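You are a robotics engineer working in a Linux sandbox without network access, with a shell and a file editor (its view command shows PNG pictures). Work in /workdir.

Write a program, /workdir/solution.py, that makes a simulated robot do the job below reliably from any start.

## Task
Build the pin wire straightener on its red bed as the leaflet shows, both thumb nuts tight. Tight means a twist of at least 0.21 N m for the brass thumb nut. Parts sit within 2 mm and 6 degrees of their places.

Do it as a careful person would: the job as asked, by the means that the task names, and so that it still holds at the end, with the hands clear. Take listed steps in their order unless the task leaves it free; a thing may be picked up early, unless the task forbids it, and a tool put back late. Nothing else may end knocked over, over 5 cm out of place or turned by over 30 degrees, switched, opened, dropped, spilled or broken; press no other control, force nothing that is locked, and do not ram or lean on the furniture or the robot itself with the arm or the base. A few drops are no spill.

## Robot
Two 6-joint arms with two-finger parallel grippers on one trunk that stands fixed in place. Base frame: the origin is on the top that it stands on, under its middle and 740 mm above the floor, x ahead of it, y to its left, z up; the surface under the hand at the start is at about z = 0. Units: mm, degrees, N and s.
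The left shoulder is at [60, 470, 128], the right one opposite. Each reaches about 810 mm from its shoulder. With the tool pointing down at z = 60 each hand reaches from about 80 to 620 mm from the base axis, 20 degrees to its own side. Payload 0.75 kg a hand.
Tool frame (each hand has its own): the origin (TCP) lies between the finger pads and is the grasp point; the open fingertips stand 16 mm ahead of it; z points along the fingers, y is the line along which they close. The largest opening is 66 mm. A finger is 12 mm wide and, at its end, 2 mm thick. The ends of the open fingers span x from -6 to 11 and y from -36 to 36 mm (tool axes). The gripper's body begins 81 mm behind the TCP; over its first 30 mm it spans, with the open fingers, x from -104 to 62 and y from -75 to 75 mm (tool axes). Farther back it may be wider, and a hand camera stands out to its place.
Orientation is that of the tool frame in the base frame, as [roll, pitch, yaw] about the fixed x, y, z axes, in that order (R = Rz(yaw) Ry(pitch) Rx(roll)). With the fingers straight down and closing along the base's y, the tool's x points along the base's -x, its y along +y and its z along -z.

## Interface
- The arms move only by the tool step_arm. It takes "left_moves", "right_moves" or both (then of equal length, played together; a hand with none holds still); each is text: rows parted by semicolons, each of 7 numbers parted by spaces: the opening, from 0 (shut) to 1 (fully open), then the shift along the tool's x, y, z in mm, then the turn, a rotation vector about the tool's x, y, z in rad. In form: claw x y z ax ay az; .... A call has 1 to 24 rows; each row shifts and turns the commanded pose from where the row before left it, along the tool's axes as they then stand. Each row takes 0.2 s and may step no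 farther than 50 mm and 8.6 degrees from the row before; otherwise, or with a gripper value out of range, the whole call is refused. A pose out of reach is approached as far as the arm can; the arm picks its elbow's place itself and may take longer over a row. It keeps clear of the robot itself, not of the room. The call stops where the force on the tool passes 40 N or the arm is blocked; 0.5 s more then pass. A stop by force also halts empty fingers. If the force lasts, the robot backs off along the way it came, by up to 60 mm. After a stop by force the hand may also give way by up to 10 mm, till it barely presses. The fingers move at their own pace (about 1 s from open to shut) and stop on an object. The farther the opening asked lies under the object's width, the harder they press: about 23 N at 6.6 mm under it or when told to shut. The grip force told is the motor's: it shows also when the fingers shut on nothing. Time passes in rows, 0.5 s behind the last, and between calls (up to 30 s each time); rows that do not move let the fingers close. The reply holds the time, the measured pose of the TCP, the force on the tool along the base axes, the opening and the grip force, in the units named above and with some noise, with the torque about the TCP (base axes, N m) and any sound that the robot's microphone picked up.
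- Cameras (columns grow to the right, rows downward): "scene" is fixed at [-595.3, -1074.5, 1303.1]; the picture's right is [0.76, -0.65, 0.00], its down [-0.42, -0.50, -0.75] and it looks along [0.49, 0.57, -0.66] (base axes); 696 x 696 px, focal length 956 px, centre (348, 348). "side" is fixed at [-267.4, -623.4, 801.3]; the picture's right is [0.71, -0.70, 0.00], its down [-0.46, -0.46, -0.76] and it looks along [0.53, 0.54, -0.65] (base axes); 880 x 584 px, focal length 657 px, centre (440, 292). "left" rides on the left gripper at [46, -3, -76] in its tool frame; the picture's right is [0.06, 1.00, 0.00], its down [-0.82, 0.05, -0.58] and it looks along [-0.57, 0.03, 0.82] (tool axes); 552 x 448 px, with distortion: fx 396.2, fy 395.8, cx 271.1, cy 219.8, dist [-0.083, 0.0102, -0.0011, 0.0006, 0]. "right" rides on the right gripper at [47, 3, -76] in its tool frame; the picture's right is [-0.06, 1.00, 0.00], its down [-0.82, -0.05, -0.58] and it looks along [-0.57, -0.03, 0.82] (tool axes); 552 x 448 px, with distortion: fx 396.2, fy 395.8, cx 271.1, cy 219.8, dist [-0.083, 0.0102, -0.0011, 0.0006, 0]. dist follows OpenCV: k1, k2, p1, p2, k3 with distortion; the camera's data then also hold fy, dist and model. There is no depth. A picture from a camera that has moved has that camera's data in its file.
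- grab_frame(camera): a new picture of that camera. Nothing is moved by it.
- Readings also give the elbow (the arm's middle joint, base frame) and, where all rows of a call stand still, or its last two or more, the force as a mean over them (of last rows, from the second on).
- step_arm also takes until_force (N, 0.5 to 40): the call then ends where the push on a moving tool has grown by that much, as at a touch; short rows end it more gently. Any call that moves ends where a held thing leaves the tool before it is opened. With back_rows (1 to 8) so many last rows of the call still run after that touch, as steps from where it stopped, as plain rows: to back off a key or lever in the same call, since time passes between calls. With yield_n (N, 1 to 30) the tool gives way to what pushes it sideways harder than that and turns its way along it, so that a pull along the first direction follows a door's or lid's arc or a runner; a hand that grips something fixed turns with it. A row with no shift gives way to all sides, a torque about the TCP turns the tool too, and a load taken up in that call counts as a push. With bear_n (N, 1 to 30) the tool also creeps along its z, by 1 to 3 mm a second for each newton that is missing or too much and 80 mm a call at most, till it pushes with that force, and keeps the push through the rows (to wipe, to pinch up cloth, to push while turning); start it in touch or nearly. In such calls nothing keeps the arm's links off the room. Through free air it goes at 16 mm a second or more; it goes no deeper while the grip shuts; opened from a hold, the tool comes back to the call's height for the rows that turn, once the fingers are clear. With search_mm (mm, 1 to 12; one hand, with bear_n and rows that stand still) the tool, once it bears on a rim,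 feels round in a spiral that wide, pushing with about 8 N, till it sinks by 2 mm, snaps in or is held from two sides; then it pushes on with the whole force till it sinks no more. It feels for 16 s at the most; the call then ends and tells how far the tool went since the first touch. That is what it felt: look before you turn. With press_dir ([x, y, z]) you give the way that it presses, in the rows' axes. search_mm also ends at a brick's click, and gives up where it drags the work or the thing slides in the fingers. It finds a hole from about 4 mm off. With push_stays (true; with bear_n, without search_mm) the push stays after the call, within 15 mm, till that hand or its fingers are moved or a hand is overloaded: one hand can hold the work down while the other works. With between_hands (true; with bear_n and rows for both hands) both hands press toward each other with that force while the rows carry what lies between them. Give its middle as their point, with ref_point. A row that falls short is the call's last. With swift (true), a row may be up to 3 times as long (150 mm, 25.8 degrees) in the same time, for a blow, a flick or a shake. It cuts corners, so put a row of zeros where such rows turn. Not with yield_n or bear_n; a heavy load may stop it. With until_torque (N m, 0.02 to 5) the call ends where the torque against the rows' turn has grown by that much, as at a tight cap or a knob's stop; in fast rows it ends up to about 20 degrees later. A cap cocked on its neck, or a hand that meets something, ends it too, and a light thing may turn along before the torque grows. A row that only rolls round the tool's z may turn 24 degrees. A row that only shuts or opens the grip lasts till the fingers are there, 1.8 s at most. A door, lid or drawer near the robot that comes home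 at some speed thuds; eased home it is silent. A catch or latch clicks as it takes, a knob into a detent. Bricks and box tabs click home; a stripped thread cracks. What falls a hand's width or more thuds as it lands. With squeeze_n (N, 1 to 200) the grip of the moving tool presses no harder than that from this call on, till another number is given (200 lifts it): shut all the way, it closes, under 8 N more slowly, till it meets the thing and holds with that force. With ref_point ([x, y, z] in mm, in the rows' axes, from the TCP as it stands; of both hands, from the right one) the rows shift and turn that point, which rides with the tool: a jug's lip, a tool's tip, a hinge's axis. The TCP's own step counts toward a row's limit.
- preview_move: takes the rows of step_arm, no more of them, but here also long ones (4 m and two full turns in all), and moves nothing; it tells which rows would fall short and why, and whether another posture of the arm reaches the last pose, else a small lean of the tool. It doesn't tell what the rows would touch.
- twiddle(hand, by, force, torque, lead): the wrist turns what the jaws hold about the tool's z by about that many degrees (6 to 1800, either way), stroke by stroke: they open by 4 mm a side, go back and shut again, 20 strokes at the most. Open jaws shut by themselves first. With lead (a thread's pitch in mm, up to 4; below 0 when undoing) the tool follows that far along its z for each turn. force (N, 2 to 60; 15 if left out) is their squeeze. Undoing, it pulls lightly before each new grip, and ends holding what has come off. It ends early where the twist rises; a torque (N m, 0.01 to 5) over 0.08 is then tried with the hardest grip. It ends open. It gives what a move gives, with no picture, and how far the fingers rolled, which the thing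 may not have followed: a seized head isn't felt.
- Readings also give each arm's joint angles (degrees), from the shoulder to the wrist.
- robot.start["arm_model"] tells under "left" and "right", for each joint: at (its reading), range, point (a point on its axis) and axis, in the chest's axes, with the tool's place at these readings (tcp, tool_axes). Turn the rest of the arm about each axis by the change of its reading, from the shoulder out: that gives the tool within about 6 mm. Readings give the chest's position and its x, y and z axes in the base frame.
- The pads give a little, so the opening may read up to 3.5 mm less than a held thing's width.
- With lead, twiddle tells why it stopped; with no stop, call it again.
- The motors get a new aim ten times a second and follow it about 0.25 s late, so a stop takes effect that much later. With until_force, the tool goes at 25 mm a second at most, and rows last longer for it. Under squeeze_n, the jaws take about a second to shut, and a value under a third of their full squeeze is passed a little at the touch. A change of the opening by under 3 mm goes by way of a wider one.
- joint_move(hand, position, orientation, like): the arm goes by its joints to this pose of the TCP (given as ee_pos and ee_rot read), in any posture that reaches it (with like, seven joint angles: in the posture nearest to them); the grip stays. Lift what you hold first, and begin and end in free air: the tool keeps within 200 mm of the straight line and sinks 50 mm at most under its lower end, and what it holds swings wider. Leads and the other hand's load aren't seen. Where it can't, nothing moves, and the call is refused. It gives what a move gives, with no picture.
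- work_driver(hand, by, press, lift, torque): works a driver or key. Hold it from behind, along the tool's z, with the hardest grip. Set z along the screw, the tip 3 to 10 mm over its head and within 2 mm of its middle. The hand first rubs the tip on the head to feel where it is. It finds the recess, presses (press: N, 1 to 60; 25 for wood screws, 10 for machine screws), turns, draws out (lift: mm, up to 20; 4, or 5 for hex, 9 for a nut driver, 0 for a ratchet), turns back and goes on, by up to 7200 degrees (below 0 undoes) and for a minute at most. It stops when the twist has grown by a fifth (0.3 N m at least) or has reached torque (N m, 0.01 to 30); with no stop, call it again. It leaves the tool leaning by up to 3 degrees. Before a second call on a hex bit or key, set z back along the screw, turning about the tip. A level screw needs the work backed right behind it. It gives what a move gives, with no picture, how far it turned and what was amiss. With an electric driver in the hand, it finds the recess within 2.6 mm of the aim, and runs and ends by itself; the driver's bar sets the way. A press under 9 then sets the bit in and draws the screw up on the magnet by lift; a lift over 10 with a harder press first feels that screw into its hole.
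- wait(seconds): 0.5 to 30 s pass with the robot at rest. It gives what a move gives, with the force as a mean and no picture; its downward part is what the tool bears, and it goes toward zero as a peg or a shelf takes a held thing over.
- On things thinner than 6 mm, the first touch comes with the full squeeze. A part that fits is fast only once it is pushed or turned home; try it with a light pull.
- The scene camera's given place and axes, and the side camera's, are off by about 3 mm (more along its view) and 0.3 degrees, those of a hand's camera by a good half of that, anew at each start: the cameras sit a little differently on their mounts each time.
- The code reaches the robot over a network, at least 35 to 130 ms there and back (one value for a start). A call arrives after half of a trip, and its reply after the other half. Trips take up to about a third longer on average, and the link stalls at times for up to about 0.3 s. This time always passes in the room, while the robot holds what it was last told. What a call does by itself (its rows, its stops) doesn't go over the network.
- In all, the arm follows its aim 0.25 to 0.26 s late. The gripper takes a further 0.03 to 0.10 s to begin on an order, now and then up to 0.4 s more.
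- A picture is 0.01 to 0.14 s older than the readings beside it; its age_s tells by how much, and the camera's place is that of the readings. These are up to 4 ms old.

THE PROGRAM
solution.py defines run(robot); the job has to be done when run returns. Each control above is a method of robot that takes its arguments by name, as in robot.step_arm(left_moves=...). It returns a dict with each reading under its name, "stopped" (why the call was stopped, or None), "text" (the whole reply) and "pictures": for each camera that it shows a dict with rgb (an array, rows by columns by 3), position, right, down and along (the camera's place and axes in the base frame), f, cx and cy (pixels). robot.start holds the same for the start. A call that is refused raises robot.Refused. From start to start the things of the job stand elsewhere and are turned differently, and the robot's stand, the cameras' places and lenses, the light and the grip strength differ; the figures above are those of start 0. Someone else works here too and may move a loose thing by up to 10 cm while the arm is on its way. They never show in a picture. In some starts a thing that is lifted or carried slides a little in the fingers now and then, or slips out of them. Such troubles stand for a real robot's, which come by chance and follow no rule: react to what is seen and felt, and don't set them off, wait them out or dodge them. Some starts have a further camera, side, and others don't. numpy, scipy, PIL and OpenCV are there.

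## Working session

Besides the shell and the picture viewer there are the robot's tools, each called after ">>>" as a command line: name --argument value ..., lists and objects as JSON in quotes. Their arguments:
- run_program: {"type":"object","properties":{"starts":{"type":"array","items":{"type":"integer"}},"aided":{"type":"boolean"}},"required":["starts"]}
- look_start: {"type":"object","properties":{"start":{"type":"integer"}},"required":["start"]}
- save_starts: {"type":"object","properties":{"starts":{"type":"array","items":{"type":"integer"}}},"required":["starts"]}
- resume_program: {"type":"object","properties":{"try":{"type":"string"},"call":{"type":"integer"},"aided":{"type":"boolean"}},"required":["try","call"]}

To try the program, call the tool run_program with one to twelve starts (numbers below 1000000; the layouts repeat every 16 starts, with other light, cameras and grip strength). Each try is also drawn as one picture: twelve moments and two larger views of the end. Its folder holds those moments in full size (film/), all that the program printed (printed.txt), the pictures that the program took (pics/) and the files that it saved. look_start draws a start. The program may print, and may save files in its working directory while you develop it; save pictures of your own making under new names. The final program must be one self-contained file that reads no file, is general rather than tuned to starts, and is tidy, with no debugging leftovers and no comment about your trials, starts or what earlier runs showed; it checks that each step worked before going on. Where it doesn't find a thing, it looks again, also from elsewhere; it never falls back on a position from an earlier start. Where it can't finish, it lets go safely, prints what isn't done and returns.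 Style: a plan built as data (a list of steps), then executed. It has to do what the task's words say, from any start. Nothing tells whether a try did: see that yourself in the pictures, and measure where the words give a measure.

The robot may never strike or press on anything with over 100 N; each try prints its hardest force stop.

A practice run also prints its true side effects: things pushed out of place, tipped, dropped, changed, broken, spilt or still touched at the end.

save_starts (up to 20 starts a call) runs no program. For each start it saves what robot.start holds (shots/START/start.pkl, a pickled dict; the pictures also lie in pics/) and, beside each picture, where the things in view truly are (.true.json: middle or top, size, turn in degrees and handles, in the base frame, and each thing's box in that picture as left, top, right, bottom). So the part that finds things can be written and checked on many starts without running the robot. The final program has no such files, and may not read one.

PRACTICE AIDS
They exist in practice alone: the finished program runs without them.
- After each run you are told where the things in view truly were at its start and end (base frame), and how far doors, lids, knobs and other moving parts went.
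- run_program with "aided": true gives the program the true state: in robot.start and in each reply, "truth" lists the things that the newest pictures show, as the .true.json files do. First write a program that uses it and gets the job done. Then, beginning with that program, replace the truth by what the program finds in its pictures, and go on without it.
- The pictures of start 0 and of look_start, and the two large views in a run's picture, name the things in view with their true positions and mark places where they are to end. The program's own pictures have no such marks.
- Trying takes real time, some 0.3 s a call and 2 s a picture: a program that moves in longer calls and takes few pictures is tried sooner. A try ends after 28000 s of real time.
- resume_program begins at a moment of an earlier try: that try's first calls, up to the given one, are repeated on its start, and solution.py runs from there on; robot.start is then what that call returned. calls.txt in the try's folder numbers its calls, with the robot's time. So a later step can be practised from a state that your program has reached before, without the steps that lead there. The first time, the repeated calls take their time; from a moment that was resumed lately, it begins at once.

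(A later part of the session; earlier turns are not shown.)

>>> run_program --starts '[149,150,151,152,153,154,155,156,157,158,159,160]'

```text
start 149: the program ran to its end; ended at 1232 s after 1109 calls; force stops 0; side effects: none; picture: runs/028_start149/film.png
truly, at the start (base frame, mm): roller axle middle [380.0, 474.0, 34.0], turned -90.0 degrees; brass spacer middle [416.0, 345.0, 5.0], turned -18.0 degrees; grooved roller middle [174.0, 153.0, 9.0], turned -57.0 degrees; roller axle middle [380.0, 432.0, 34.0], turned -90.0 degrees; brass spacer middle [398.0, 258.0, 5.0], turned 130.0 degrees; grooved roller middle [179.0, -105.0, 9.0], turned -38.0 degrees; roller axle middle [380.0, 390.0, 34.0], turned -90.0 degrees; brass spacer middle [58.0, 187.0, 5.0], turned 1.0 degrees; grooved roller middle [171.0, -292.0, 9.0], turned 103.0 degrees; roller axle middle [380.0, 348.0, 34.0], turned -90.0 degrees; brass spacer middle [236.0, 323.0, 5.0], turned -61.0 degrees; grooved roller middle [186.0, -186.0, 9.0], turned 91.0 degrees; roller axle middle [380.0, 306.0, 34.0], turned -90.0 degrees; brass spacer middle [453.0, 82.0, 5.0], turned 49.0 degrees; grooved roller middle [295.0, -162.0, 9.0], turned -48.0 degrees; black bridge plate middle [400.0, -180.0, 21.0], turned -90.0 degrees
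truly, at the end (base frame, mm): roller axle middle [347.0, 166.0, 32.0], turned -123.0 degrees; grooved roller middle [347.0, 109.0, 38.0], turned 11.0 degrees; roller axle middle [313.0, 138.0, 32.0], turned -133.0 degrees; brass spacer middle [313.0, 82.0, 25.0], turned 11.0 degrees; grooved roller middle [313.0, 81.0, 38.0], turned -31.0 degrees; brass spacer middle [347.0, 167.0, 25.0], turned 31.0 degrees; grooved roller middle [347.0, 167.0, 38.0], turned -90.0 degrees; brass spacer middle [347.0, 110.0, 25.0], turned -69.0 degrees; grooved roller middle [347.0, 55.0, 38.0], turned -68.0 degrees; roller axle middle [347.0, 54.0, 32.0], turned -114.0 degrees; brass spacer middle [347.0, 54.0, 25.0], turned 35.0 degrees; grooved roller middle [313.0, 138.0, 38.0], turned 4.0 degrees; black bridge plate middle [330.0, 110.0, 51.0], turned -90.0 degrees; brass thumb nut middle [330.0, 12.0, 62.0], turned -6.0 degrees; brass thumb nut middle [330.0, 208.0, 62.0], turned -86.0 degrees; door leaf middle [350.0, -440.0, 58.0], turned -90.0 degrees

start 150: the program ran to its end; ended at 1145 s after 1004 calls; force stops 0; side effects: none; picture: runs/028_start150/film.png
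truly, at the start (base frame, mm): roller axle middle [330.0, 324.0, 34.0], turned -90.0 degrees; brass spacer middle [361.0, 302.0, 5.0], turned -179.0 degrees; grooved roller middle [158.0, -83.0, 9.0], turned 54.0 degrees; roller axle middle [330.0, 282.0, 34.0], turned -90.0 degrees; brass spacer middle [195.0, 104.0, 5.0], turned 128.0 degrees; grooved roller middle [150.0, -159.0, 9.0], turned 35.0 degrees; roller axle middle [330.0, 240.0, 34.0], turned -90.0 degrees; brass spacer middle [205.0, 289.0, 5.0], turned 120.0 degrees; grooved roller middle [57.0, -267.0, 9.0], turned -173.0 degrees; roller axle middle [330.0, 198.0, 34.0], turned -90.0 degrees; brass spacer middle [58.0, 96.0, 5.0], turned -151.0 degrees; grooved roller middle [496.0, -258.0, 9.0], turned -175.0 degrees; roller axle middle [330.0, 156.0, 34.0], turned -90.0 degrees; brass spacer middle [376.0, 128.0, 5.0], turned -60.0 degrees; grooved roller middle [180.0, -268.0, 9.0], turned -152.0 degrees; black bridge plate middle [350.0, -330.0, 21.0], turned -90.0 degrees
truly, at the end (base frame, mm): roller axle middle [298.0, 16.0, 32.0], turned -123.0 degrees; brass spacer middle [298.0, 16.0, 25.0], turned -97.0 degrees; grooved roller middle [298.0, -40.0, 38.0], turned -20.0 degrees; roller axle middle [263.0, -12.0, 32.0], turned -135.0 degrees; brass spacer middle [298.0, -96.0, 25.0], turned 119.0 degrees; grooved roller middle [262.0, -69.0, 38.0], turned -26.0 degrees; roller axle middle [298.0, -40.0, 32.0], turned -132.0 degrees; brass spacer middle [263.0, -12.0, 25.0], turned 157.0 degrees; grooved roller middle [298.0, 16.0, 38.0], turned 158.0 degrees; roller axle middle [262.0, -68.0, 32.0], turned -136.0 degrees; brass spacer middle [298.0, -40.0, 25.0], turned 179.0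 degrees; grooved roller middle [298.0, -96.0, 38.0], turned -10.0 degrees; roller axle middle [298.0, -96.0, 32.0], turned -150.0 degrees; brass spacer middle [263.0, -68.0, 25.0], turned -98.0 degrees; grooved roller middle [263.0, -12.0, 38.0], turned 148.0 degrees; black bridge plate middle [280.0, -41.0, 51.0], turned -90.0 degrees

start 151: the program ran to its end; ended at 1208 s after 1051 calls; force stops 0; side effects: none; picture: runs/028_start151/film.png
truly, at the start (base frame, mm): roller axle middle [330.0, 324.0, 34.0], turned -90.0 degrees; brass spacer middle [398.0, 63.0, 5.0], turned -50.0 degrees; grooved roller middle [412.0, -36.0, 9.0], turned -88.0 degrees; roller axle middle [330.0, 282.0, 34.0], turned -90.0 degrees; brass spacer middle [107.0, 208.0, 5.0], turned -130.0 degrees; grooved roller middle [33.0, -98.0, 9.0], turned 163.0 degrees; roller axle middle [330.0, 240.0, 34.0], turned -90.0 degrees; brass spacer middle [171.0, -104.0, 5.0], turned 59.0 degrees; grooved roller middle [235.0, -273.0, 9.0], turned 117.0 degrees; roller axle middle [330.0, 198.0, 34.0], turned -90.0 degrees; brass spacer middle [272.0, 385.0, 5.0], turned -5.0 degrees; grooved roller middle [389.0, -108.0, 9.0], turned -36.0 degrees; roller axle middle [330.0, 156.0, 34.0], turned -90.0 degrees; brass spacer middle [187.0, -156.0, 5.0], turned -29.0 degrees; grooved roller middle [193.0, -402.0, 9.0], turned -137.0 degrees; black bridge plate middle [350.0, -330.0, 21.0], turned -90.0 degrees
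truly, at the end (base frame, mm): roller axle middle [298.0, 17.0, 32.0], turned -123.0 degrees; brass spacer middle [297.0, -40.0, 25.0], turned -102.0 degrees; grooved roller middle [262.0, -68.0, 38.0], turned -118.0 degrees; roller axle middle [263.0, -11.0, 32.0], turned -134.0 degrees; brass spacer middle [263.0, -12.0, 25.0], turned 110.0 degrees; grooved roller middle [263.0, -11.0, 38.0], turned 81.0 degrees; roller axle middle [298.0, -40.0, 32.0], turned -133.0 degrees; brass spacer middle [263.0, -68.0, 25.0], turned 120.0 degrees; grooved roller middle [297.0, -96.0, 38.0], turned 178.0 degrees; roller axle middle [263.0, -68.0, 32.0], turned -134.0 degrees; brass spacer middle [298.0, 16.0, 25.0], turned 64.0 degrees; grooved roller middle [298.0, -40.0, 38.0], turned -81.0 degrees; roller axle middle [297.0, -96.0, 32.0], turned -145.0 degrees; brass spacer middle [297.0, -96.0, 25.0], turned 31.0 degrees; grooved roller middle [298.0, 17.0, 38.0], turned 51.0 degrees; black bridge plate middle [281.0, -39.0, 51.0], turned -90.0 degrees

start 152: the program ran to its end; ended at 1279 s after 1094 calls; force stops 0; side effects: none; picture: runs/028_start152/film.png
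truly, at the start (base frame, mm): roller axle middle [330.0, 324.0, 34.0], turned -90.0 degrees; brass spacer middle [221.0, 92.0, 5.0], turned 177.0 degrees; grooved roller middle [83.0, -337.0, 9.0], turned 152.0 degrees; roller axle middle [330.0, 282.0, 34.0], turned -90.0 degrees; brass spacer middle [205.0, 52.0, 5.0], turned 16.0 degrees; grooved roller middle [190.0, -50.0, 9.0], turned -134.0 degrees; roller axle middle [330.0, 240.0, 34.0], turned -90.0 degrees; brass spacer middle [225.0, 136.0, 5.0], turned -127.0 degrees; grooved roller middle [270.0, -199.0, 9.0], turned -88.0 degrees; roller axle middle [330.0, 198.0, 34.0], turned -90.0 degrees; brass spacer middle [90.0, -117.0, 5.0], turned 168.0 degrees; grooved roller middle [172.0, -371.0, 9.0], turned 86.0 degrees; roller axle middle [330.0, 156.0, 34.0], turned -90.0 degrees; brass spacer middle [144.0, 5.0, 5.0], turned -29.0 degrees; grooved roller middle [359.0, -161.0, 9.0], turned -68.0 degrees; black bridge plate middle [350.0, -330.0, 21.0], turned -90.0 degrees
truly, at the end (base frame, mm): roller axle middle [298.0, 16.0, 32.0], turned -125.0 degrees; brass spacer middle [298.0, -40.0, 25.0], turned 140.0 degrees; grooved roller middle [298.0, 16.0, 38.0], turned -81.0 degrees; roller axle middle [263.0, -12.0, 32.0], turned -136.0 degrees; brass spacer middle [298.0, -96.0, 25.0], turned 46.0 degrees; grooved roller middle [298.0, -40.0, 38.0], turned 166.0 degrees; roller axle middle [298.0, -40.0, 32.0], turned -134.0 degrees; brass spacer middle [263.0, -12.0, 25.0], turned -118.0 degrees; grooved roller middle [263.0, -67.0, 38.0], turned -161.0 degrees; roller axle middle [263.0, -68.0, 32.0], turned -146.0 degrees; brass spacer middle [298.0, 16.0, 25.0], turned 146.0 degrees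; grooved roller middle [298.0, -96.0, 38.0], turned 161.0 degrees; roller axle middle [298.0, -96.0, 32.0], turned -148.0 degrees; brass spacer middle [263.0, -67.0, 25.0], turned -44.0 degrees; grooved roller middle [263.0, -11.0, 38.0], turned -82.0 degrees; black bridge plate middle [281.0, -39.0, 51.0], turned -90.0 degrees

start 153: the program ran to its end; ended at 1217 s after 1053 calls; force stops 0; side effects: none; picture: runs/028_start153/film.png
truly, at the start (base frame, mm): roller axle middle [380.0, 374.0, 34.0], turned -90.0 degrees; brass spacer middle [412.0, -33.0, 5.0], turned -149.0 degrees; grooved roller middle [206.0, -248.0, 9.0], turned 68.0 degrees; roller axle middle [380.0, 332.0, 34.0], turned -90.0 degrees; brass spacer middle [199.0, 289.0, 5.0], turned -108.0 degrees; grooved roller middle [239.0, -433.0, 9.0], turned 133.0 degrees; roller axle middle [380.0, 290.0, 34.0], turned -90.0 degrees; brass spacer middle [415.0, 66.0, 5.0], turned -134.0 degrees; grooved roller middle [196.0, -162.0, 9.0], turned -74.0 degrees; roller axle middle [380.0, 248.0, 34.0], turned -90.0 degrees; brass spacer middle [247.0, 310.0, 5.0], turned -43.0 degrees; grooved roller middle [288.0, -151.0, 9.0], turned -151.0 degrees; roller axle middle [380.0, 206.0, 34.0], turned -90.0 degrees; brass spacer middle [162.0, 43.0, 5.0], turned -118.0 degrees; grooved roller middle [264.0, 21.0, 9.0], turned -54.0 degrees; black bridge plate middle [400.0, -280.0, 21.0], turned -90.0 degrees
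truly, at the end (base frame, mm): roller axle middle [347.0, 66.0, 32.0], turned -126.0 degrees; brass spacer middle [347.0, -46.0, 25.0], turned -108.0 degrees; grooved roller middle [347.0, -45.0, 38.0], turned 114.0 degrees; roller axle middle [313.0, 38.0, 32.0], turned -123.0 degrees; brass spacer middle [313.0, 38.0, 25.0], turned -108.0 degrees; grooved roller middle [347.0, 66.0, 38.0], turned -84.0 degrees; roller axle middle [347.0, 10.0, 32.0], turned -125.0 degrees; brass spacer middle [313.0, -17.0, 25.0], turned -149.0 degrees; grooved roller middle [313.0, 38.0, 38.0], turned -21.0 degrees; roller axle middle [313.0, -17.0, 32.0], turned -123.0 degrees; brass spacer middle [347.0, 66.0, 25.0], turned -66.0 degrees; grooved roller middle [313.0, -17.0, 38.0], turned 164.0 degrees; roller axle middle [348.0, -46.0, 32.0], turned -133.0 degrees; brass spacer middle [348.0, 10.0, 25.0], turned -103.0 degrees; grooved roller middle [347.0, 10.0, 38.0], turned -51.0 degrees; black bridge plate middle [331.0, 11.0, 51.0], turned -90.0 degrees

start 154: the program ran to its end; ended at 1172 s after 978 calls; force stops 0; side effects: none; picture: runs/028_start154/film.png
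truly, at the start (base frame, mm): roller axle middle [380.0, 324.0, 34.0], turned -90.0 degrees; brass spacer middle [354.0, 110.0, 5.0], turned -43.0 degrees; grooved roller middle [153.0, 4.0, 9.0], turned -82.0 degrees; roller axle middle [380.0, 282.0, 34.0], turned -90.0 degrees; brass spacer middle [277.0, 202.0, 5.0], turned 49.0 degrees; grooved roller middle [179.0, -98.0, 9.0], turned 101.0 degrees; roller axle middle [380.0, 240.0, 34.0], turned -90.0 degrees; brass spacer middle [418.0, 159.0, 5.0], turned -81.0 degrees; grooved roller middle [229.0, -295.0, 9.0], turned -12.0 degrees; roller axle middle [380.0, 198.0, 34.0], turned -90.0 degrees; brass spacer middle [262.0, -135.0, 5.0], turned -66.0 degrees; grooved roller middle [324.0, -278.0, 9.0], turned 89.0 degrees; roller axle middle [380.0, 156.0, 34.0], turned -90.0 degrees; brass spacer middle [201.0, 179.0, 5.0], turned -77.0 degrees; grooved roller middle [485.0, -306.0, 9.0], turned 84.0 degrees; black bridge plate middle [400.0, -330.0, 21.0], turned -90.0 degrees
truly, at the end (base frame, mm): roller axle middle [348.0, 16.0, 32.0], turned -123.0 degrees; brass spacer middle [313.0, -68.0, 25.0], turned -14.0 degrees; grooved roller middle [312.0, -68.0, 38.0], turned -150.0 degrees; roller axle middle [313.0, -12.0, 32.0], turned -125.0 degrees; brass spacer middle [313.0, -12.0, 25.0], turned 41.0 degrees; grooved roller middle [348.0, -40.0, 38.0], turned 32.0 degrees; roller axle middle [348.0, -40.0, 32.0], turned -127.0 degrees; brass spacer middle [347.0, -40.0, 25.0], turned 46.0 degrees; roller axle middle [312.0, -68.0, 32.0], turned -136.0 degrees; brass spacer middle [347.0, -96.0, 25.0], turned -22.0 degrees; grooved roller middle [313.0, -13.0, 38.0], turned 50.0 degrees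; roller axle middle [347.0, -96.0, 32.0], turned -144.0 degrees; brass spacer middle [348.0, 16.0, 25.0], turned -85.0 degrees; grooved roller middle [348.0, 16.0, 38.0], turned 135.0 degrees; black bridge plate middle [330.0, -41.0, 51.0], turned -90.0 degrees; brass thumb nut middle [330.0, -138.0, 62.0], turned -115.0 degrees

start 155: the program ran to its end; ended at 1140 s after 1009 calls; force stops 0; side effects: none; picture: runs/028_start155/film.png
truly, at the start (base frame, mm): roller axle middle [330.0, 324.0, 34.0], turned -90.0 degrees; brass spacer middle [150.0, -16.0, 5.0], turned -18.0 degrees; grooved roller middle [407.0, -150.0, 9.0], turned -87.0 degrees; roller axle middle [330.0, 282.0, 34.0], turned -90.0 degrees; brass spacer middle [351.0, 70.0, 5.0], turned -53.0 degrees; grooved roller middle [465.0, -300.0, 9.0], turned -132.0 degrees; roller axle middle [330.0, 240.0, 34.0], turned -90.0 degrees; brass spacer middle [248.0, 232.0, 5.0], turned 55.0 degrees; grooved roller middle [231.0, -328.0, 9.0], turned 58.0 degrees; roller axle middle [330.0, 198.0, 34.0], turned -90.0 degrees; brass spacer middle [199.0, 154.0, 5.0], turned -120.0 degrees; grooved roller middle [155.0, 67.0, 9.0], turned 63.0 degrees; roller axle middle [330.0, 156.0, 34.0], turned -90.0 degrees; brass spacer middle [290.0, 110.0, 5.0], turned -48.0 degrees; grooved roller middle [136.0, -187.0, 9.0], turned 34.0 degrees; black bridge plate middle [350.0, -330.0, 21.0], turned -90.0 degrees
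truly, at the end (base frame, mm): roller axle middle [298.0, 16.0, 32.0], turned -124.0 degrees; brass spacer middle [298.0, -96.0, 25.0], turned -39.0 degrees; grooved roller middle [297.0, -40.0, 38.0], turned -139.0 degrees; roller axle middle [262.0, -13.0, 32.0], turned -134.0 degrees; brass spacer middle [262.0, -68.0, 25.0], turned 60.0 degrees; grooved roller middle [298.0, 16.0, 38.0], turned -101.0 degrees; roller axle middle [297.0, -40.0, 32.0], turned -136.0 degrees; brass spacer middle [298.0, 16.0, 25.0], turned 49.0 degrees; grooved roller middle [298.0, -96.0, 38.0], turned 120.0 degrees; roller axle middle [263.0, -68.0, 32.0], turned -76.0 degrees; brass spacer middle [262.0, -12.0, 25.0], turned -111.0 degrees; grooved roller middle [262.0, -68.0, 38.0], turned -3.0 degrees; roller axle middle [298.0, -96.0, 32.0], turned -147.0 degrees; brass spacer middle [297.0, -40.0, 25.0], turned -17.0 degrees; grooved roller middle [262.0, -13.0, 38.0], turned -41.0 degrees; black bridge plate middle [280.0, -41.0, 51.0], turned -90.0 degrees

start 156: the program ran to its end; ended at 1233 s after 1084 calls; force stops 0; side effects: none; picture: runs/028_start156/film.png
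truly, at the start (base frame, mm): roller axle middle [380.0, 324.0, 34.0], turned -90.0 degrees; brass spacer middle [262.0, -32.0, 5.0], turned 92.0 degrees; grooved roller middle [197.0, -222.0, 9.0], turned 115.0 degrees; roller axle middle [380.0, 282.0, 34.0], turned -90.0 degrees; brass spacer middle [313.0, 229.0, 5.0], turned 98.0 degrees; grooved roller middle [281.0, -473.0, 9.0], turned 29.0 degrees; roller axle middle [380.0, 240.0, 34.0], turned -90.0 degrees; brass spacer middle [401.0, -46.0, 5.0], turned 164.0 degrees; grooved roller middle [493.0, -411.0, 9.0], turned 42.0 degrees; roller axle middle [380.0, 198.0, 34.0], turned -90.0 degrees; brass spacer middle [425.0, 104.0, 5.0], turned 119.0 degrees; grooved roller middle [31.0, -326.0, 9.0], turned 56.0 degrees; roller axle middle [380.0, 156.0, 34.0], turned -90.0 degrees; brass spacer middle [450.0, -70.0, 5.0], turned 64.0 degrees; grooved roller middle [166.0, -360.0, 9.0], turned -127.0 degrees; black bridge plate middle [400.0, -330.0, 21.0], turned -90.0 degrees
truly, at the end (base frame, mm): roller axle middle [348.0, 16.0, 32.0], turned -123.0 degrees; brass spacer middle [313.0, -68.0, 25.0], turned 145.0 degrees; grooved roller middle [348.0, -41.0, 38.0], turned 55.0 degrees; roller axle middle [312.0, -12.0, 32.0], turned -126.0 degrees; brass spacer middle [348.0, 16.0, 25.0], turned 83.0 degrees; grooved roller middle [348.0, 16.0, 38.0], turned 142.0 degrees; roller axle middle [348.0, -40.0, 32.0], turned -134.0 degrees; brass spacer middle [348.0, -96.0, 25.0], turned -167.0 degrees; grooved roller middle [348.0, -96.0, 38.0], turned 140.0 degrees; roller axle middle [313.0, -68.0, 32.0], turned -147.0 degrees; brass spacer middle [313.0, -12.0, 25.0], turned 105.0 degrees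; grooved roller middle [313.0, -12.0, 38.0], turned 132.0 degrees; roller axle middle [348.0, -96.0, 32.0], turned -148.0 degrees; brass spacer middle [348.0, -40.0, 25.0], turned 72.0 degrees; grooved roller middle [313.0, -68.0, 38.0], turned 23.0 degrees; black bridge plate middle [330.0, -40.0, 51.0], turned -90.0 degrees

start 157: the program ran to its end; ended at 1224 s after 1038 calls; force stops 0; side effects: none; picture: runs/028_start157/film.png
truly, at the start (base frame, mm): roller axle middle [380.0, 574.0, 34.0], turned -90.0 degrees; brass spacer middle [553.0, 441.0, 5.0], turned -59.0 degrees; grooved roller middle [208.0, -190.0, 9.0], turned 19.0 degrees; roller axle middle [380.0, 532.0, 34.0], turned -90.0 degrees; brass spacer middle [280.0, 434.0, 5.0], turned 30.0 degrees; grooved roller middle [326.0, -39.0, 9.0], turned 105.0 degrees; roller axle middle [380.0, 490.0, 34.0], turned -90.0 degrees; brass spacer middle [267.0, 312.0, 5.0], turned -112.0 degrees; grooved roller middle [297.0, -134.0, 9.0], turned -37.0 degrees; roller axle middle [380.0, 448.0, 34.0], turned -90.0 degrees; brass spacer middle [252.0, 494.0, 5.0], turned -41.0 degrees; grooved roller middle [250.0, 109.0, 9.0], turned -22.0 degrees; roller axle middle [380.0, 406.0, 34.0], turned -90.0 degrees; brass spacer middle [445.0, 387.0, 5.0], turned 32.0 degrees; grooved roller middle [45.0, 158.0, 9.0], turned 158.0 degrees; black bridge plate middle [400.0, -80.0, 21.0], turned -90.0 degrees
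truly, at the end (base frame, mm): roller axle middle [348.0, 266.0, 32.0], turned -147.0 degrees; grooved roller middle [348.0, 267.0, 38.0], turned 125.0 degrees; roller axle middle [313.0, 238.0, 32.0], turned -147.0 degrees; brass spacer middle [348.0, 210.0, 25.0], turned -6.0 degrees; grooved roller middle [313.0, 182.0, 38.0], turned 180.0 degrees; roller axle middle [348.0, 210.0, 32.0], turned -144.0 degrees; brass spacer middle [347.0, 154.0, 25.0], turned -177.0 degrees; grooved roller middle [347.0, 155.0, 38.0], turned -142.0 degrees; roller axle middle [313.0, 182.0, 32.0], turned -144.0 degrees; brass spacer middle [313.0, 238.0, 25.0], turned -93.0 degrees; grooved roller middle [348.0, 210.0, 38.0], turned 0.0 degrees; roller axle middle [347.0, 154.0, 32.0], turned -124.0 degrees; brass spacer middle [313.0, 182.0, 25.0], turned -58.0 degrees; grooved roller middle [313.0, 238.0, 38.0], turned -126.0 degrees; black bridge plate middle [330.0, 211.0, 51.0], turned -90.0 degrees; brass thumb nut middle [330.0, 112.0, 62.0], turned 15.0 degrees

start 158: the program ran to its end; ended at 1184 s after 1066 calls; force stops 0; side effects: none; picture: runs/028_start158/film.png
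truly, at the start (base frame, mm): roller axle middle [380.0, 324.0, 34.0], turned -90.0 degrees; brass spacer middle [355.0, 374.0, 5.0], turned 6.0 degrees; grooved roller middle [226.0, -455.0, 9.0], turned -149.0 degrees; roller axle middle [380.0, 282.0, 34.0], turned -90.0 degrees; brass spacer middle [421.0, -185.0, 5.0], turned -118.0 degrees; grooved roller middle [176.0, -282.0, 9.0], turned 17.0 degrees; roller axle middle [380.0, 240.0, 34.0], turned -90.0 degrees; brass spacer middle [156.0, 47.0, 5.0], turned -98.0 degrees; grooved roller middle [217.0, -97.0, 9.0], turned 71.0 degrees; roller axle middle [380.0, 198.0, 34.0], turned -90.0 degrees; brass spacer middle [222.0, 359.0, 5.0], turned -138.0 degrees; grooved roller middle [563.0, -364.0, 9.0], turned 59.0 degrees; roller axle middle [380.0, 156.0, 34.0], turned -90.0 degrees; brass spacer middle [575.0, 232.0, 5.0], turned 5.0 degrees; grooved roller middle [112.0, -79.0, 9.0], turned 68.0 degrees; black bridge plate middle [400.0, -330.0, 21.0], turned -90.0 degrees
truly, at the end (base frame, mm): roller axle middle [348.0, 16.0, 32.0], turned -122.0 degrees; brass spacer middle [348.0, 16.0, 25.0], turned -17.0 degrees; grooved roller middle [348.0, 16.0, 38.0], turned -175.0 degrees; roller axle middle [313.0, -12.0, 32.0], turned -137.0 degrees; brass spacer middle [348.0, -96.0, 25.0], turned -126.0 degrees; grooved roller middle [313.0, -12.0, 38.0], turned -44.0 degrees; roller axle middle [348.0, -40.0, 32.0], turned -139.0 degrees; grooved roller middle [348.0, -40.0, 38.0], turned 3.0 degrees; roller axle middle [312.0, -68.0, 32.0], turned -149.0 degrees; brass spacer middle [312.0, -12.0, 25.0], turned -71.0 degrees; grooved roller middle [348.0, -97.0, 38.0], turned -83.0 degrees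; roller axle middle [348.0, -96.0, 32.0], turned -149.0 degrees; grooved roller middle [313.0, -68.0, 38.0], turned 0.0 degrees; black bridge plate middle [330.0, -41.0, 51.0], turned -90.0 degrees; brass thumb nut middle [330.0, -138.0, 62.0], turned -43.0 degrees; brass thumb nut middle [330.0, 58.0, 62.0], turned -66.0 degrees

start 159: the program ran to its end; ended at 1238 s after 1133 calls; force stops 0; side effects: none; picture: runs/028_start159/film.png
truly, at the start (base frame, mm): roller axle middle [380.0, 374.0, 34.0], turned -90.0 degrees; brass spacer middle [225.0, 58.0, 5.0], turned -146.0 degrees; grooved roller middle [121.0, 1.0, 9.0], turned 15.0 degrees; roller axle middle [380.0, 332.0, 34.0], turned -90.0 degrees; brass spacer middle [238.0, 430.0, 5.0], turned -53.0 degrees; grooved roller middle [257.0, -293.0, 9.0], turned 80.0 degrees; roller axle middle [380.0, 290.0, 34.0], turned -90.0 degrees; brass spacer middle [392.0, 157.0, 5.0], turned 172.0 degrees; grooved roller middle [443.0, -37.0, 9.0], turned 32.0 degrees; roller axle middle [380.0, 248.0, 34.0], turned -90.0 degrees; brass spacer middle [423.0, 206.0, 5.0], turned -65.0 degrees; grooved roller middle [224.0, -12.0, 9.0], turned -50.0 degrees; roller axle middle [380.0, 206.0, 34.0], turned -90.0 degrees; brass spacer middle [274.0, 250.0, 5.0], turned -173.0 degrees; grooved roller middle [534.0, -251.0, 9.0], turned 117.0 degrees; black bridge plate middle [400.0, -280.0, 21.0], turned -90.0 degrees
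truly, at the end (base frame, mm): roller axle middle [347.0, 66.0, 32.0], turned -124.0 degrees; brass spacer middle [348.0, -46.0, 25.0], turned -154.0 degrees; grooved roller middle [313.0, 38.0, 38.0], turned 52.0 degrees; roller axle middle [312.0, 38.0, 32.0], turned -125.0 degrees; brass spacer middle [347.0, 66.0, 25.0], turned -99.0 degrees; grooved roller middle [347.0, -46.0, 38.0], turned 147.0 degrees; roller axle middle [348.0, 10.0, 32.0], turned -101.0 degrees; brass spacer middle [313.0, -18.0, 25.0], turned 51.0 degrees; grooved roller middle [348.0, 10.0, 38.0], turned 54.0 degrees; roller axle middle [313.0, -18.0, 32.0], turned -124.0 degrees; brass spacer middle [348.0, 10.0, 25.0], turned 47.0 degrees; grooved roller middle [313.0, -18.0, 38.0], turned -109.0 degrees; roller axle middle [347.0, -46.0, 32.0], turned -125.0 degrees; brass spacer middle [312.0, 38.0, 25.0], turned 179.0 degrees; grooved roller middle [348.0, 66.0, 38.0], turned 178.0 degrees; black bridge plate middle [330.0, 9.0, 51.0], turned -90.0 degrees

start 160: the program ran to its end; ended at 1204 s after 1098 calls; force stops 0; side effects: none; picture: runs/028_start160/film.png
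truly, at the start (base frame, mm): roller axle middle [330.0, 374.0, 34.0], turned -90.0 degrees; brass spacer middle [195.0, 316.0, 5.0], turned -106.0 degrees; grooved roller middle [185.0, -158.0, 9.0], turned -65.0 degrees; roller axle middle [330.0, 332.0, 34.0], turned -90.0 degrees; brass spacer middle [183.0, 76.0, 5.0], turned -138.0 degrees; grooved roller middle [421.0, -298.0, 9.0], turned 11.0 degrees; roller axle middle [330.0, 290.0, 34.0], turned -90.0 degrees; brass spacer middle [80.0, 233.0, 5.0], turned -74.0 degrees; grooved roller middle [98.0, -321.0, 9.0], turned 170.0 degrees; roller axle middle [330.0, 248.0, 34.0], turned -90.0 degrees; brass spacer middle [271.0, 338.0, 5.0], turned 104.0 degrees; grooved roller middle [218.0, -348.0, 9.0], turned -75.0 degrees; roller axle middle [330.0, 206.0, 34.0], turned -90.0 degrees; brass spacer middle [345.0, 60.0, 5.0], turned -140.0 degrees; grooved roller middle [110.0, -16.0, 9.0], turned 1.0 degrees; black bridge plate middle [350.0, -280.0, 21.0], turned -90.0 degrees
truly, at the end (base frame, mm): roller axle middle [298.0, 66.0, 32.0], turned -126.0 degrees; brass spacer middle [263.0, 38.0, 25.0], turned -113.0 degrees; grooved roller middle [262.0, -18.0, 38.0], turned -124.0 degrees; roller axle middle [263.0, 38.0, 32.0], turned -124.0 degrees; brass spacer middle [262.0, -18.0, 25.0], turned -122.0 degrees; grooved roller middle [263.0, 39.0, 38.0], turned 123.0 degrees; roller axle middle [298.0, 10.0, 32.0], turned -123.0 degrees; brass spacer middle [298.0, 10.0, 25.0], turned -43.0 degrees; grooved roller middle [298.0, 66.0, 38.0], turned -31.0 degrees; roller axle middle [263.0, -18.0, 32.0], turned -98.0 degrees; brass spacer middle [297.0, 66.0, 25.0], turned 52.0 degrees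; grooved roller middle [298.0, -45.0, 38.0], turned 1.0 degrees; roller axle middle [298.0, -46.0, 32.0], turned -90.0 degrees; brass spacer middle [298.0, -46.0, 25.0], turned -12.0 degrees; grooved roller middle [298.0, 10.0, 38.0], turned 47.0 degrees; black bridge plate middle [281.0, 11.0, 51.0], turned -90.0 degrees
```

```bash
cd /workdir && cmp solution.py old/clean_028.py && echo same; wc -c runs/028_*/printed.txt | tail -13; cat dev/ends.py; python3 dev/ends.py 028
```

```text
same
0 runs/028_start149/printed.txt
0 runs/028_start150/printed.txt
0 runs/028_start151/printed.txt
0 runs/028_start152/printed.txt
0 runs/028_start153/printed.txt
0 runs/028_start154/printed.txt
0 runs/028_start155/printed.txt
0 runs/028_start156/printed.txt
0 runs/028_start157/printed.txt
0 runs/028_start158/printed.txt
0 runs/028_start159/printed.txt
0 runs/028_start160/printed.txt
0 total
"""clean runs: montage of the end view + last close-up of each nut, and a letter per picture"""
import sys,glob,json,re,cv2,numpy as np
tiles=[]
for d in sorted(glob.glob(f'/workdir/runs/{sys.argv[1]}_*'),key=lambda d:int(d.split('start')[-1])):
    s=int(d.split('start')[-1]); t=json.load(open(glob.glob(f'/workdir/shots/{s%16}/pics/*scene*.true.json')[0])) if False else None
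    L=s%16; bed=np.array([280 if L in(0,1,7,11) else 330,{13:210,5:110,2:60}.get(L,-40 if L in(1,3,6,7,8,10,11,12,14) else 10),40.])
    cam=json.load(open(d+'/pics/000_scene.json')); r=bed-cam['position']
    px=np.array([r@cam['right'],r@cam['down']])/(r@cam['along'])*cam['f']+[cam['cx'],cam['cy']]
    end=cv2.imread(sorted(glob.glob(d+'/film/*.png'))[-1]); px*=end.shape[1]/(2*cam['cx'])
    crop=cv2.resize(cv2.getRectSubPix(end,(170,170),tuple(px)),(200,200),interpolation=cv2.INTER_CUBIC)
    pics=sorted(glob.glob(d+'/pics/*_left.json')+glob.glob(d+'/pics/*_right.json'),key=lambda p:int(p.split('/')[-1].split('_')[0]))
    info=[(p,json.load(open(p))) for p in pics][2:]
    tip=lambda j:np.array(j['position'])+98*np.array(j['along'])
    near=lambda y:[p for p,j in info if np.linalg.norm(tip(j)[:2]-bed[:2]-[0,y])<45 and 135<j['position'][2]<160]
    row=[crop]+[cv2.resize(cv2.imread(near(y)[-1][:-4]+'png')[80:320,190:370],(150,200)) for y in(-98,98)]
    t=np.hstack(row); cv2.putText(t,str(s),(4,16),0,.55,(0,255,255),1); tiles.append(t)
    # H high view, L look before a grip, g grip on the table, b at the bed
    def letter(j):
        p=tip(j); at=abs(p[0]-bed[0])<45 and abs(p[1]-bed[1])<125
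        return 'H' if j['position'][2]>235 else 'b' if at and p[2]>22 else 'L' if p[2]>(75 if p[1]>bed[1]+180 and abs(p[0]-bed[0]-50)<25 else 40) else 'g'
    w=''.join(letter(j) for p,j in info); k=w.index('Lg')
    print(s,w[k:],[info[k+m.start()][0].split('/')[-1][:-5] for m in re.finditer('H+',w[k:])])
while len(tiles)%3: tiles.append(tiles[0]*0)
cv2.imwrite('/workdir/v/a.png',np.vstack([np.hstack(tiles[i:i+3]) for i in range(0,len(tiles),3)]))
149 LgbbLgbbLgbbbLgbbLgbbLgbbLgbbLgbbLgbbLgbbLgbbLHLLLgbbLgbbbLgbbLgHggbbLgLgbbbLgbbbbbbbbbbbLgbbbbbbbbbbbbb ['588_left', '750_right']Traceback (most recent call last):
  File "/workdir/dev/ends.py", line 15, in <module>
    row=[crop]+[cv2.resize(cv2.imread(near(y)[-1][:-4]+'png')[80:320,190:370],(150,200)) for y in(-98,98)]
                                      ~~~~~~~^^^^
IndexError: list index out of range
```

View /workdir/v/a.png

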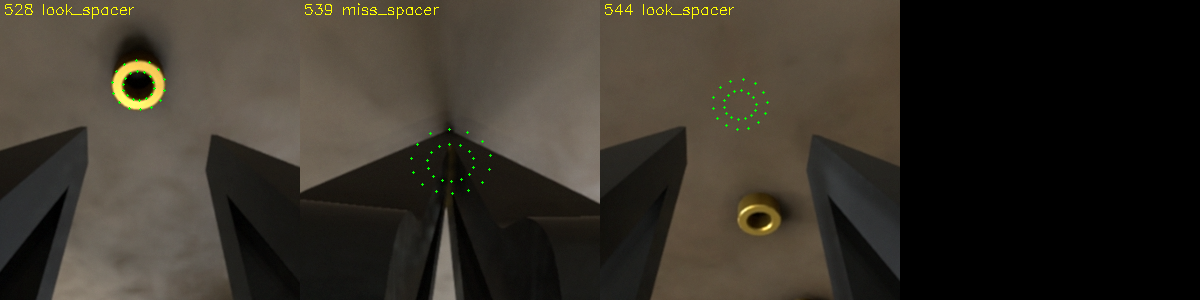

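```bash
cd /workdir && sed -i 's/280 if L in(0,1,7,11)/280 if L in(0,1,6,7,8,11)/' dev/ends.py && rm -f v/a.png && python3 dev/ends.py 028
```

```text
149 LgbbLgbbLgbbbLgbbLgbbLgbbLgbbLgbbLgbbLgbbLgbbLHLLLgbbLgbbbLgbbLgHggbbLgLgbbbLgbbbbbbbbbbbLgbbbbbbbbbbbbb ['588_left', '750_right']
150 LgbbLgbbLgbbLgbbLgbbLgbbLgbbLgbbLgbbLgbbLgbbLgbbLgbbLgbbLgbbLgbbbLgbbbbbbbbbbbLgbbbbbbbbbbb []
151 LgbbLgbbLgbbLgbbLgbbLgbbLgbbLgbbLLLLgbbLLgbbLgbbLgbbLgbbLgbbLgbbLgbbbbbbbbbLgbbbbbbbbbbbLgbbbbbbbbbbb []
152 LgbbLgbbLgbbLgbbLgbbLgbbLgbbLgbbLgbbLgbbLgbbLgbbLgbbLgbbLgbbLgbbbbbbbbbbLgbbbbbbbbbbLHLgbbbbbbbbbbb ['1037_left']
153 LgbbLgbbLgbbLgbbLgbbLgbbLgbbLgbbLgbbLgbbLgHLHLgbbbbLgbbLgbbLgbbLgbbbLgbbbLgbbbbbbbbbbbLgbbbbbbbbbbb ['571_left', '578_left']
154 LgbbLgbbLgbbLgbbLgbbLgbbLgbbbLgbbLgbbLgbbLgbbLgbbLgbbLgbbLgbbLgbbbLgbbbbbbbbbbbLgbbbbbbbbbbbb []
155 LgbbbLgbbLgbbLgbbLgbbLgbbLgbbbLgbbLgbbLgbbLgbbLgbbLgbbLgbbLgbbLgbbbLgbbbbbbbbbbbLgbbbbbbbbbbb []
156 LgbbLgbbLgbbLgbbLgbbLHLgbbLgbbLgbbLgbbLgbbLgbbLgbbLgbbLgbbLgbbLgbbbLgbbbbbbbbbbbbLgbbbbbbbbbbbb ['323_right']
157 LgbbLgbbLgbbLgbbLgbbLgbbLgbbLgbbLgbbLgbbLgbbLgbbLgbbLgbbLgbbLgLgbbbLgbbbbbbbbbbbLgbbbbbbbbbbb []
158 LgbbLgbbLgbbLgbbLgbbbLgbbLgbbLgbbLgbbggbbbLgbbLgbbLgbbLgbbLLLgbbLgbbbLgbbbbbbbbbbbLgbbbbbbbbbbb []
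159 LgbbLgbbLgbbLgbbLgbbbbbLgbbLgbbLgbbLgbbLgbbLgbbLgbbLgbbLgbbLgbbbLgbbbbbbbbbbbbLgbbbbbbbbbbbLgbbbbbbbbbbbb []
160 LgbbLgbbLgbbLgbbLgbbbLgbbLgbbLgbbLgbbLgbbLgbbLgbbLgbbLgbbLgbbLgHLgbbbLgbbbbbbbbbbbbbLgbbbbbbbbbbb ['797_right']
```

View /workdir/v/a.png

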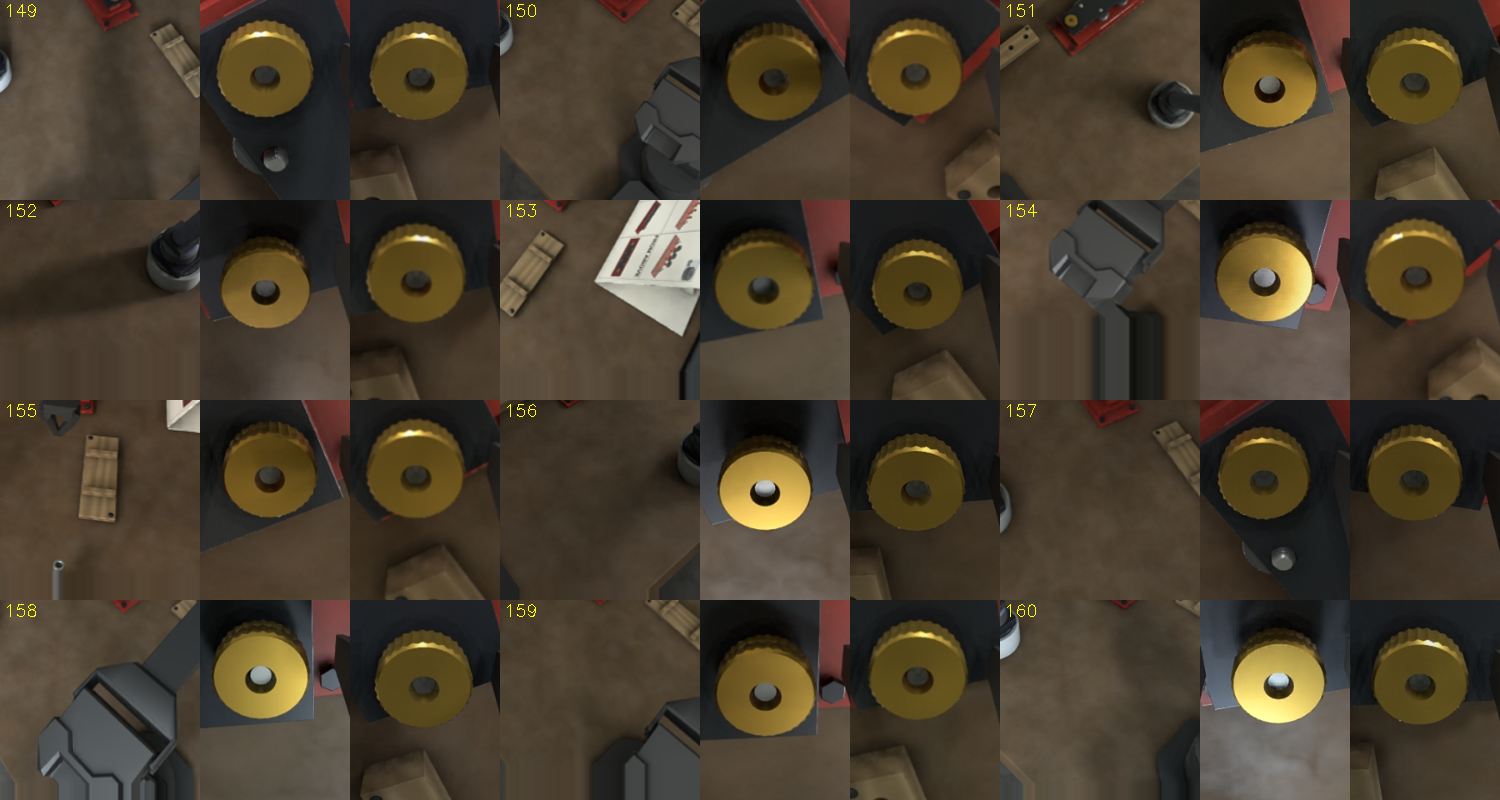

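```bash
cd /workdir && cmp solution.py old/clean_028.py && echo same && wc -l solution.py && python3 -m py_compile solution.py && grep -n -i -E "truth|open\(|pickle|imwrite|\.save\(|debug|run 0|start [0-9]" solution.py | head -20; ls; cat dev/around.py; cat dev/ends.py
```

```text
same
2161 solution.py
__pycache__
axle_cases.pkl
build.sh
cal1.py
cal2.py
cal3.py
cal4.py
cal5.py
cal6.py
cal7.py
cal8.py
clean.py
dev
ed.py
fr1.py
fr2.py
fr3.py
kin0.py
lm.pkl
mk.sh
mont.py
obs_003_start0.pkl
obs_003_start4.pkl
obs_003_start9.pkl
old
pics
runs
shots
sol.py
solution.py
src
start0
top.py
v
"""around.py run start:call[:before:after] ... -> one row of pictures for each"""
import sys,glob,cv2,numpy as np
rows=[]
for a in sys.argv[2:]:
    s,c,*r=map(int,a.split(':')); b,f=r or (2,3)
    pics=sorted(glob.glob(f'/workdir/runs/{sys.argv[1]}_start{s}/pics/*.png'),key=lambda p:int(p.split('/')[-1].split('_')[0]))
    n=[int(p.split('/')[-1].split('_')[0]) for p in pics]; i=int(np.searchsorted(n,c)); row=[]
    for k in range(i-b,i+f):
        t=cv2.resize(cv2.imread(pics[k]),(276,224),interpolation=cv2.INTER_AREA); cv2.putText(t,f'{s}/{n[k]}',(4,16),0,.5,(0,255,255),1); row.append(t)
    rows.append(np.hstack(row))
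w=max(r.shape[1] for r in rows)
cv2.imwrite('/workdir/v/a.png',np.vstack([np.pad(r,((0,0),(0,w-r.shape[1]),(0,0))) for r in rows]))
"""clean runs: montage of the end view + last close-up of each nut, and a letter per picture"""
import sys,glob,json,re,cv2,numpy as np
tiles=[]
for d in sorted(glob.glob(f'/workdir/runs/{sys.argv[1]}_*'),key=lambda d:int(d.split('start')[-1])):
    s=int(d.split('start')[-1]); t=json.load(open(glob.glob(f'/workdir/shots/{s%16}/pics/*scene*.true.json')[0])) if False else None
    L=s%16; bed=np.array([280 if L in(0,1,6,7,8,11) else 330,{13:210,5:110,2:60}.get(L,-40 if L in(1,3,6,7,8,10,11,12,14) else 10),40.])
    cam=json.load(open(d+'/pics/000_scene.json')); r=bed-cam['position']
    px=np.array([r@cam['right'],r@cam['down']])/(r@cam['along'])*cam['f']+[cam['cx'],cam['cy']]
    end=cv2.imread(sorted(glob.glob(d+'/film/*.png'))[-1]); px*=end.shape[1]/(2*cam['cx'])
    crop=cv2.resize(cv2.getRectSubPix(end,(170,170),tuple(px)),(200,200),interpolation=cv2.INTER_CUBIC)
    pics=sorted(glob.glob(d+'/pics/*_left.json')+glob.glob(d+'/pics/*_right.json'),key=lambda p:int(p.split('/')[-1].split('_')[0]))
    info=[(p,json.load(open(p))) for p in pics][2:]
    tip=lambda j:np.array(j['position'])+98*np.array(j['along'])
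    near=lambda y:[p for p,j in info if np.linalg.norm(tip(j)[:2]-bed[:2]-[0,y])<45 and 135<j['position'][2]<160]
    row=[crop]+[cv2.resize(cv2.imread(near(y)[-1][:-4]+'png')[80:320,190:370],(150,200)) for y in(-98,98)]
    t=np.hstack(row); cv2.putText(t,str(s),(4,16),0,.55,(0,255,255),1); tiles.append(t)
    # H high view, L look before a grip, g grip on the table, b at the bed
    def letter(j):
        p=tip(j); at=abs(p[0]-bed[0])<45 and abs(p[1]-bed[1])<125
        return 'H' if j['position'][2]>235 else 'b' if at and p[2]>22 else 'L' if p[2]>(75 if p[1]>bed[1]+180 and abs(p[0]-bed[0]-50)<25 else 40) else 'g'
    w=''.join(letter(j) for p,j in info); k=w.index('Lg')
    print(s,w[k:],[info[k+m.start()][0].split('/')[-1][:-5] for m in re.finditer('H+',w[k:])])
while len(tiles)%3: tiles.append(tiles[0]*0)
cv2.imwrite('/workdir/v/a.png',np.vstack([np.hstack(tiles[i:i+3]) for i in range(0,len(tiles),3)]))
```

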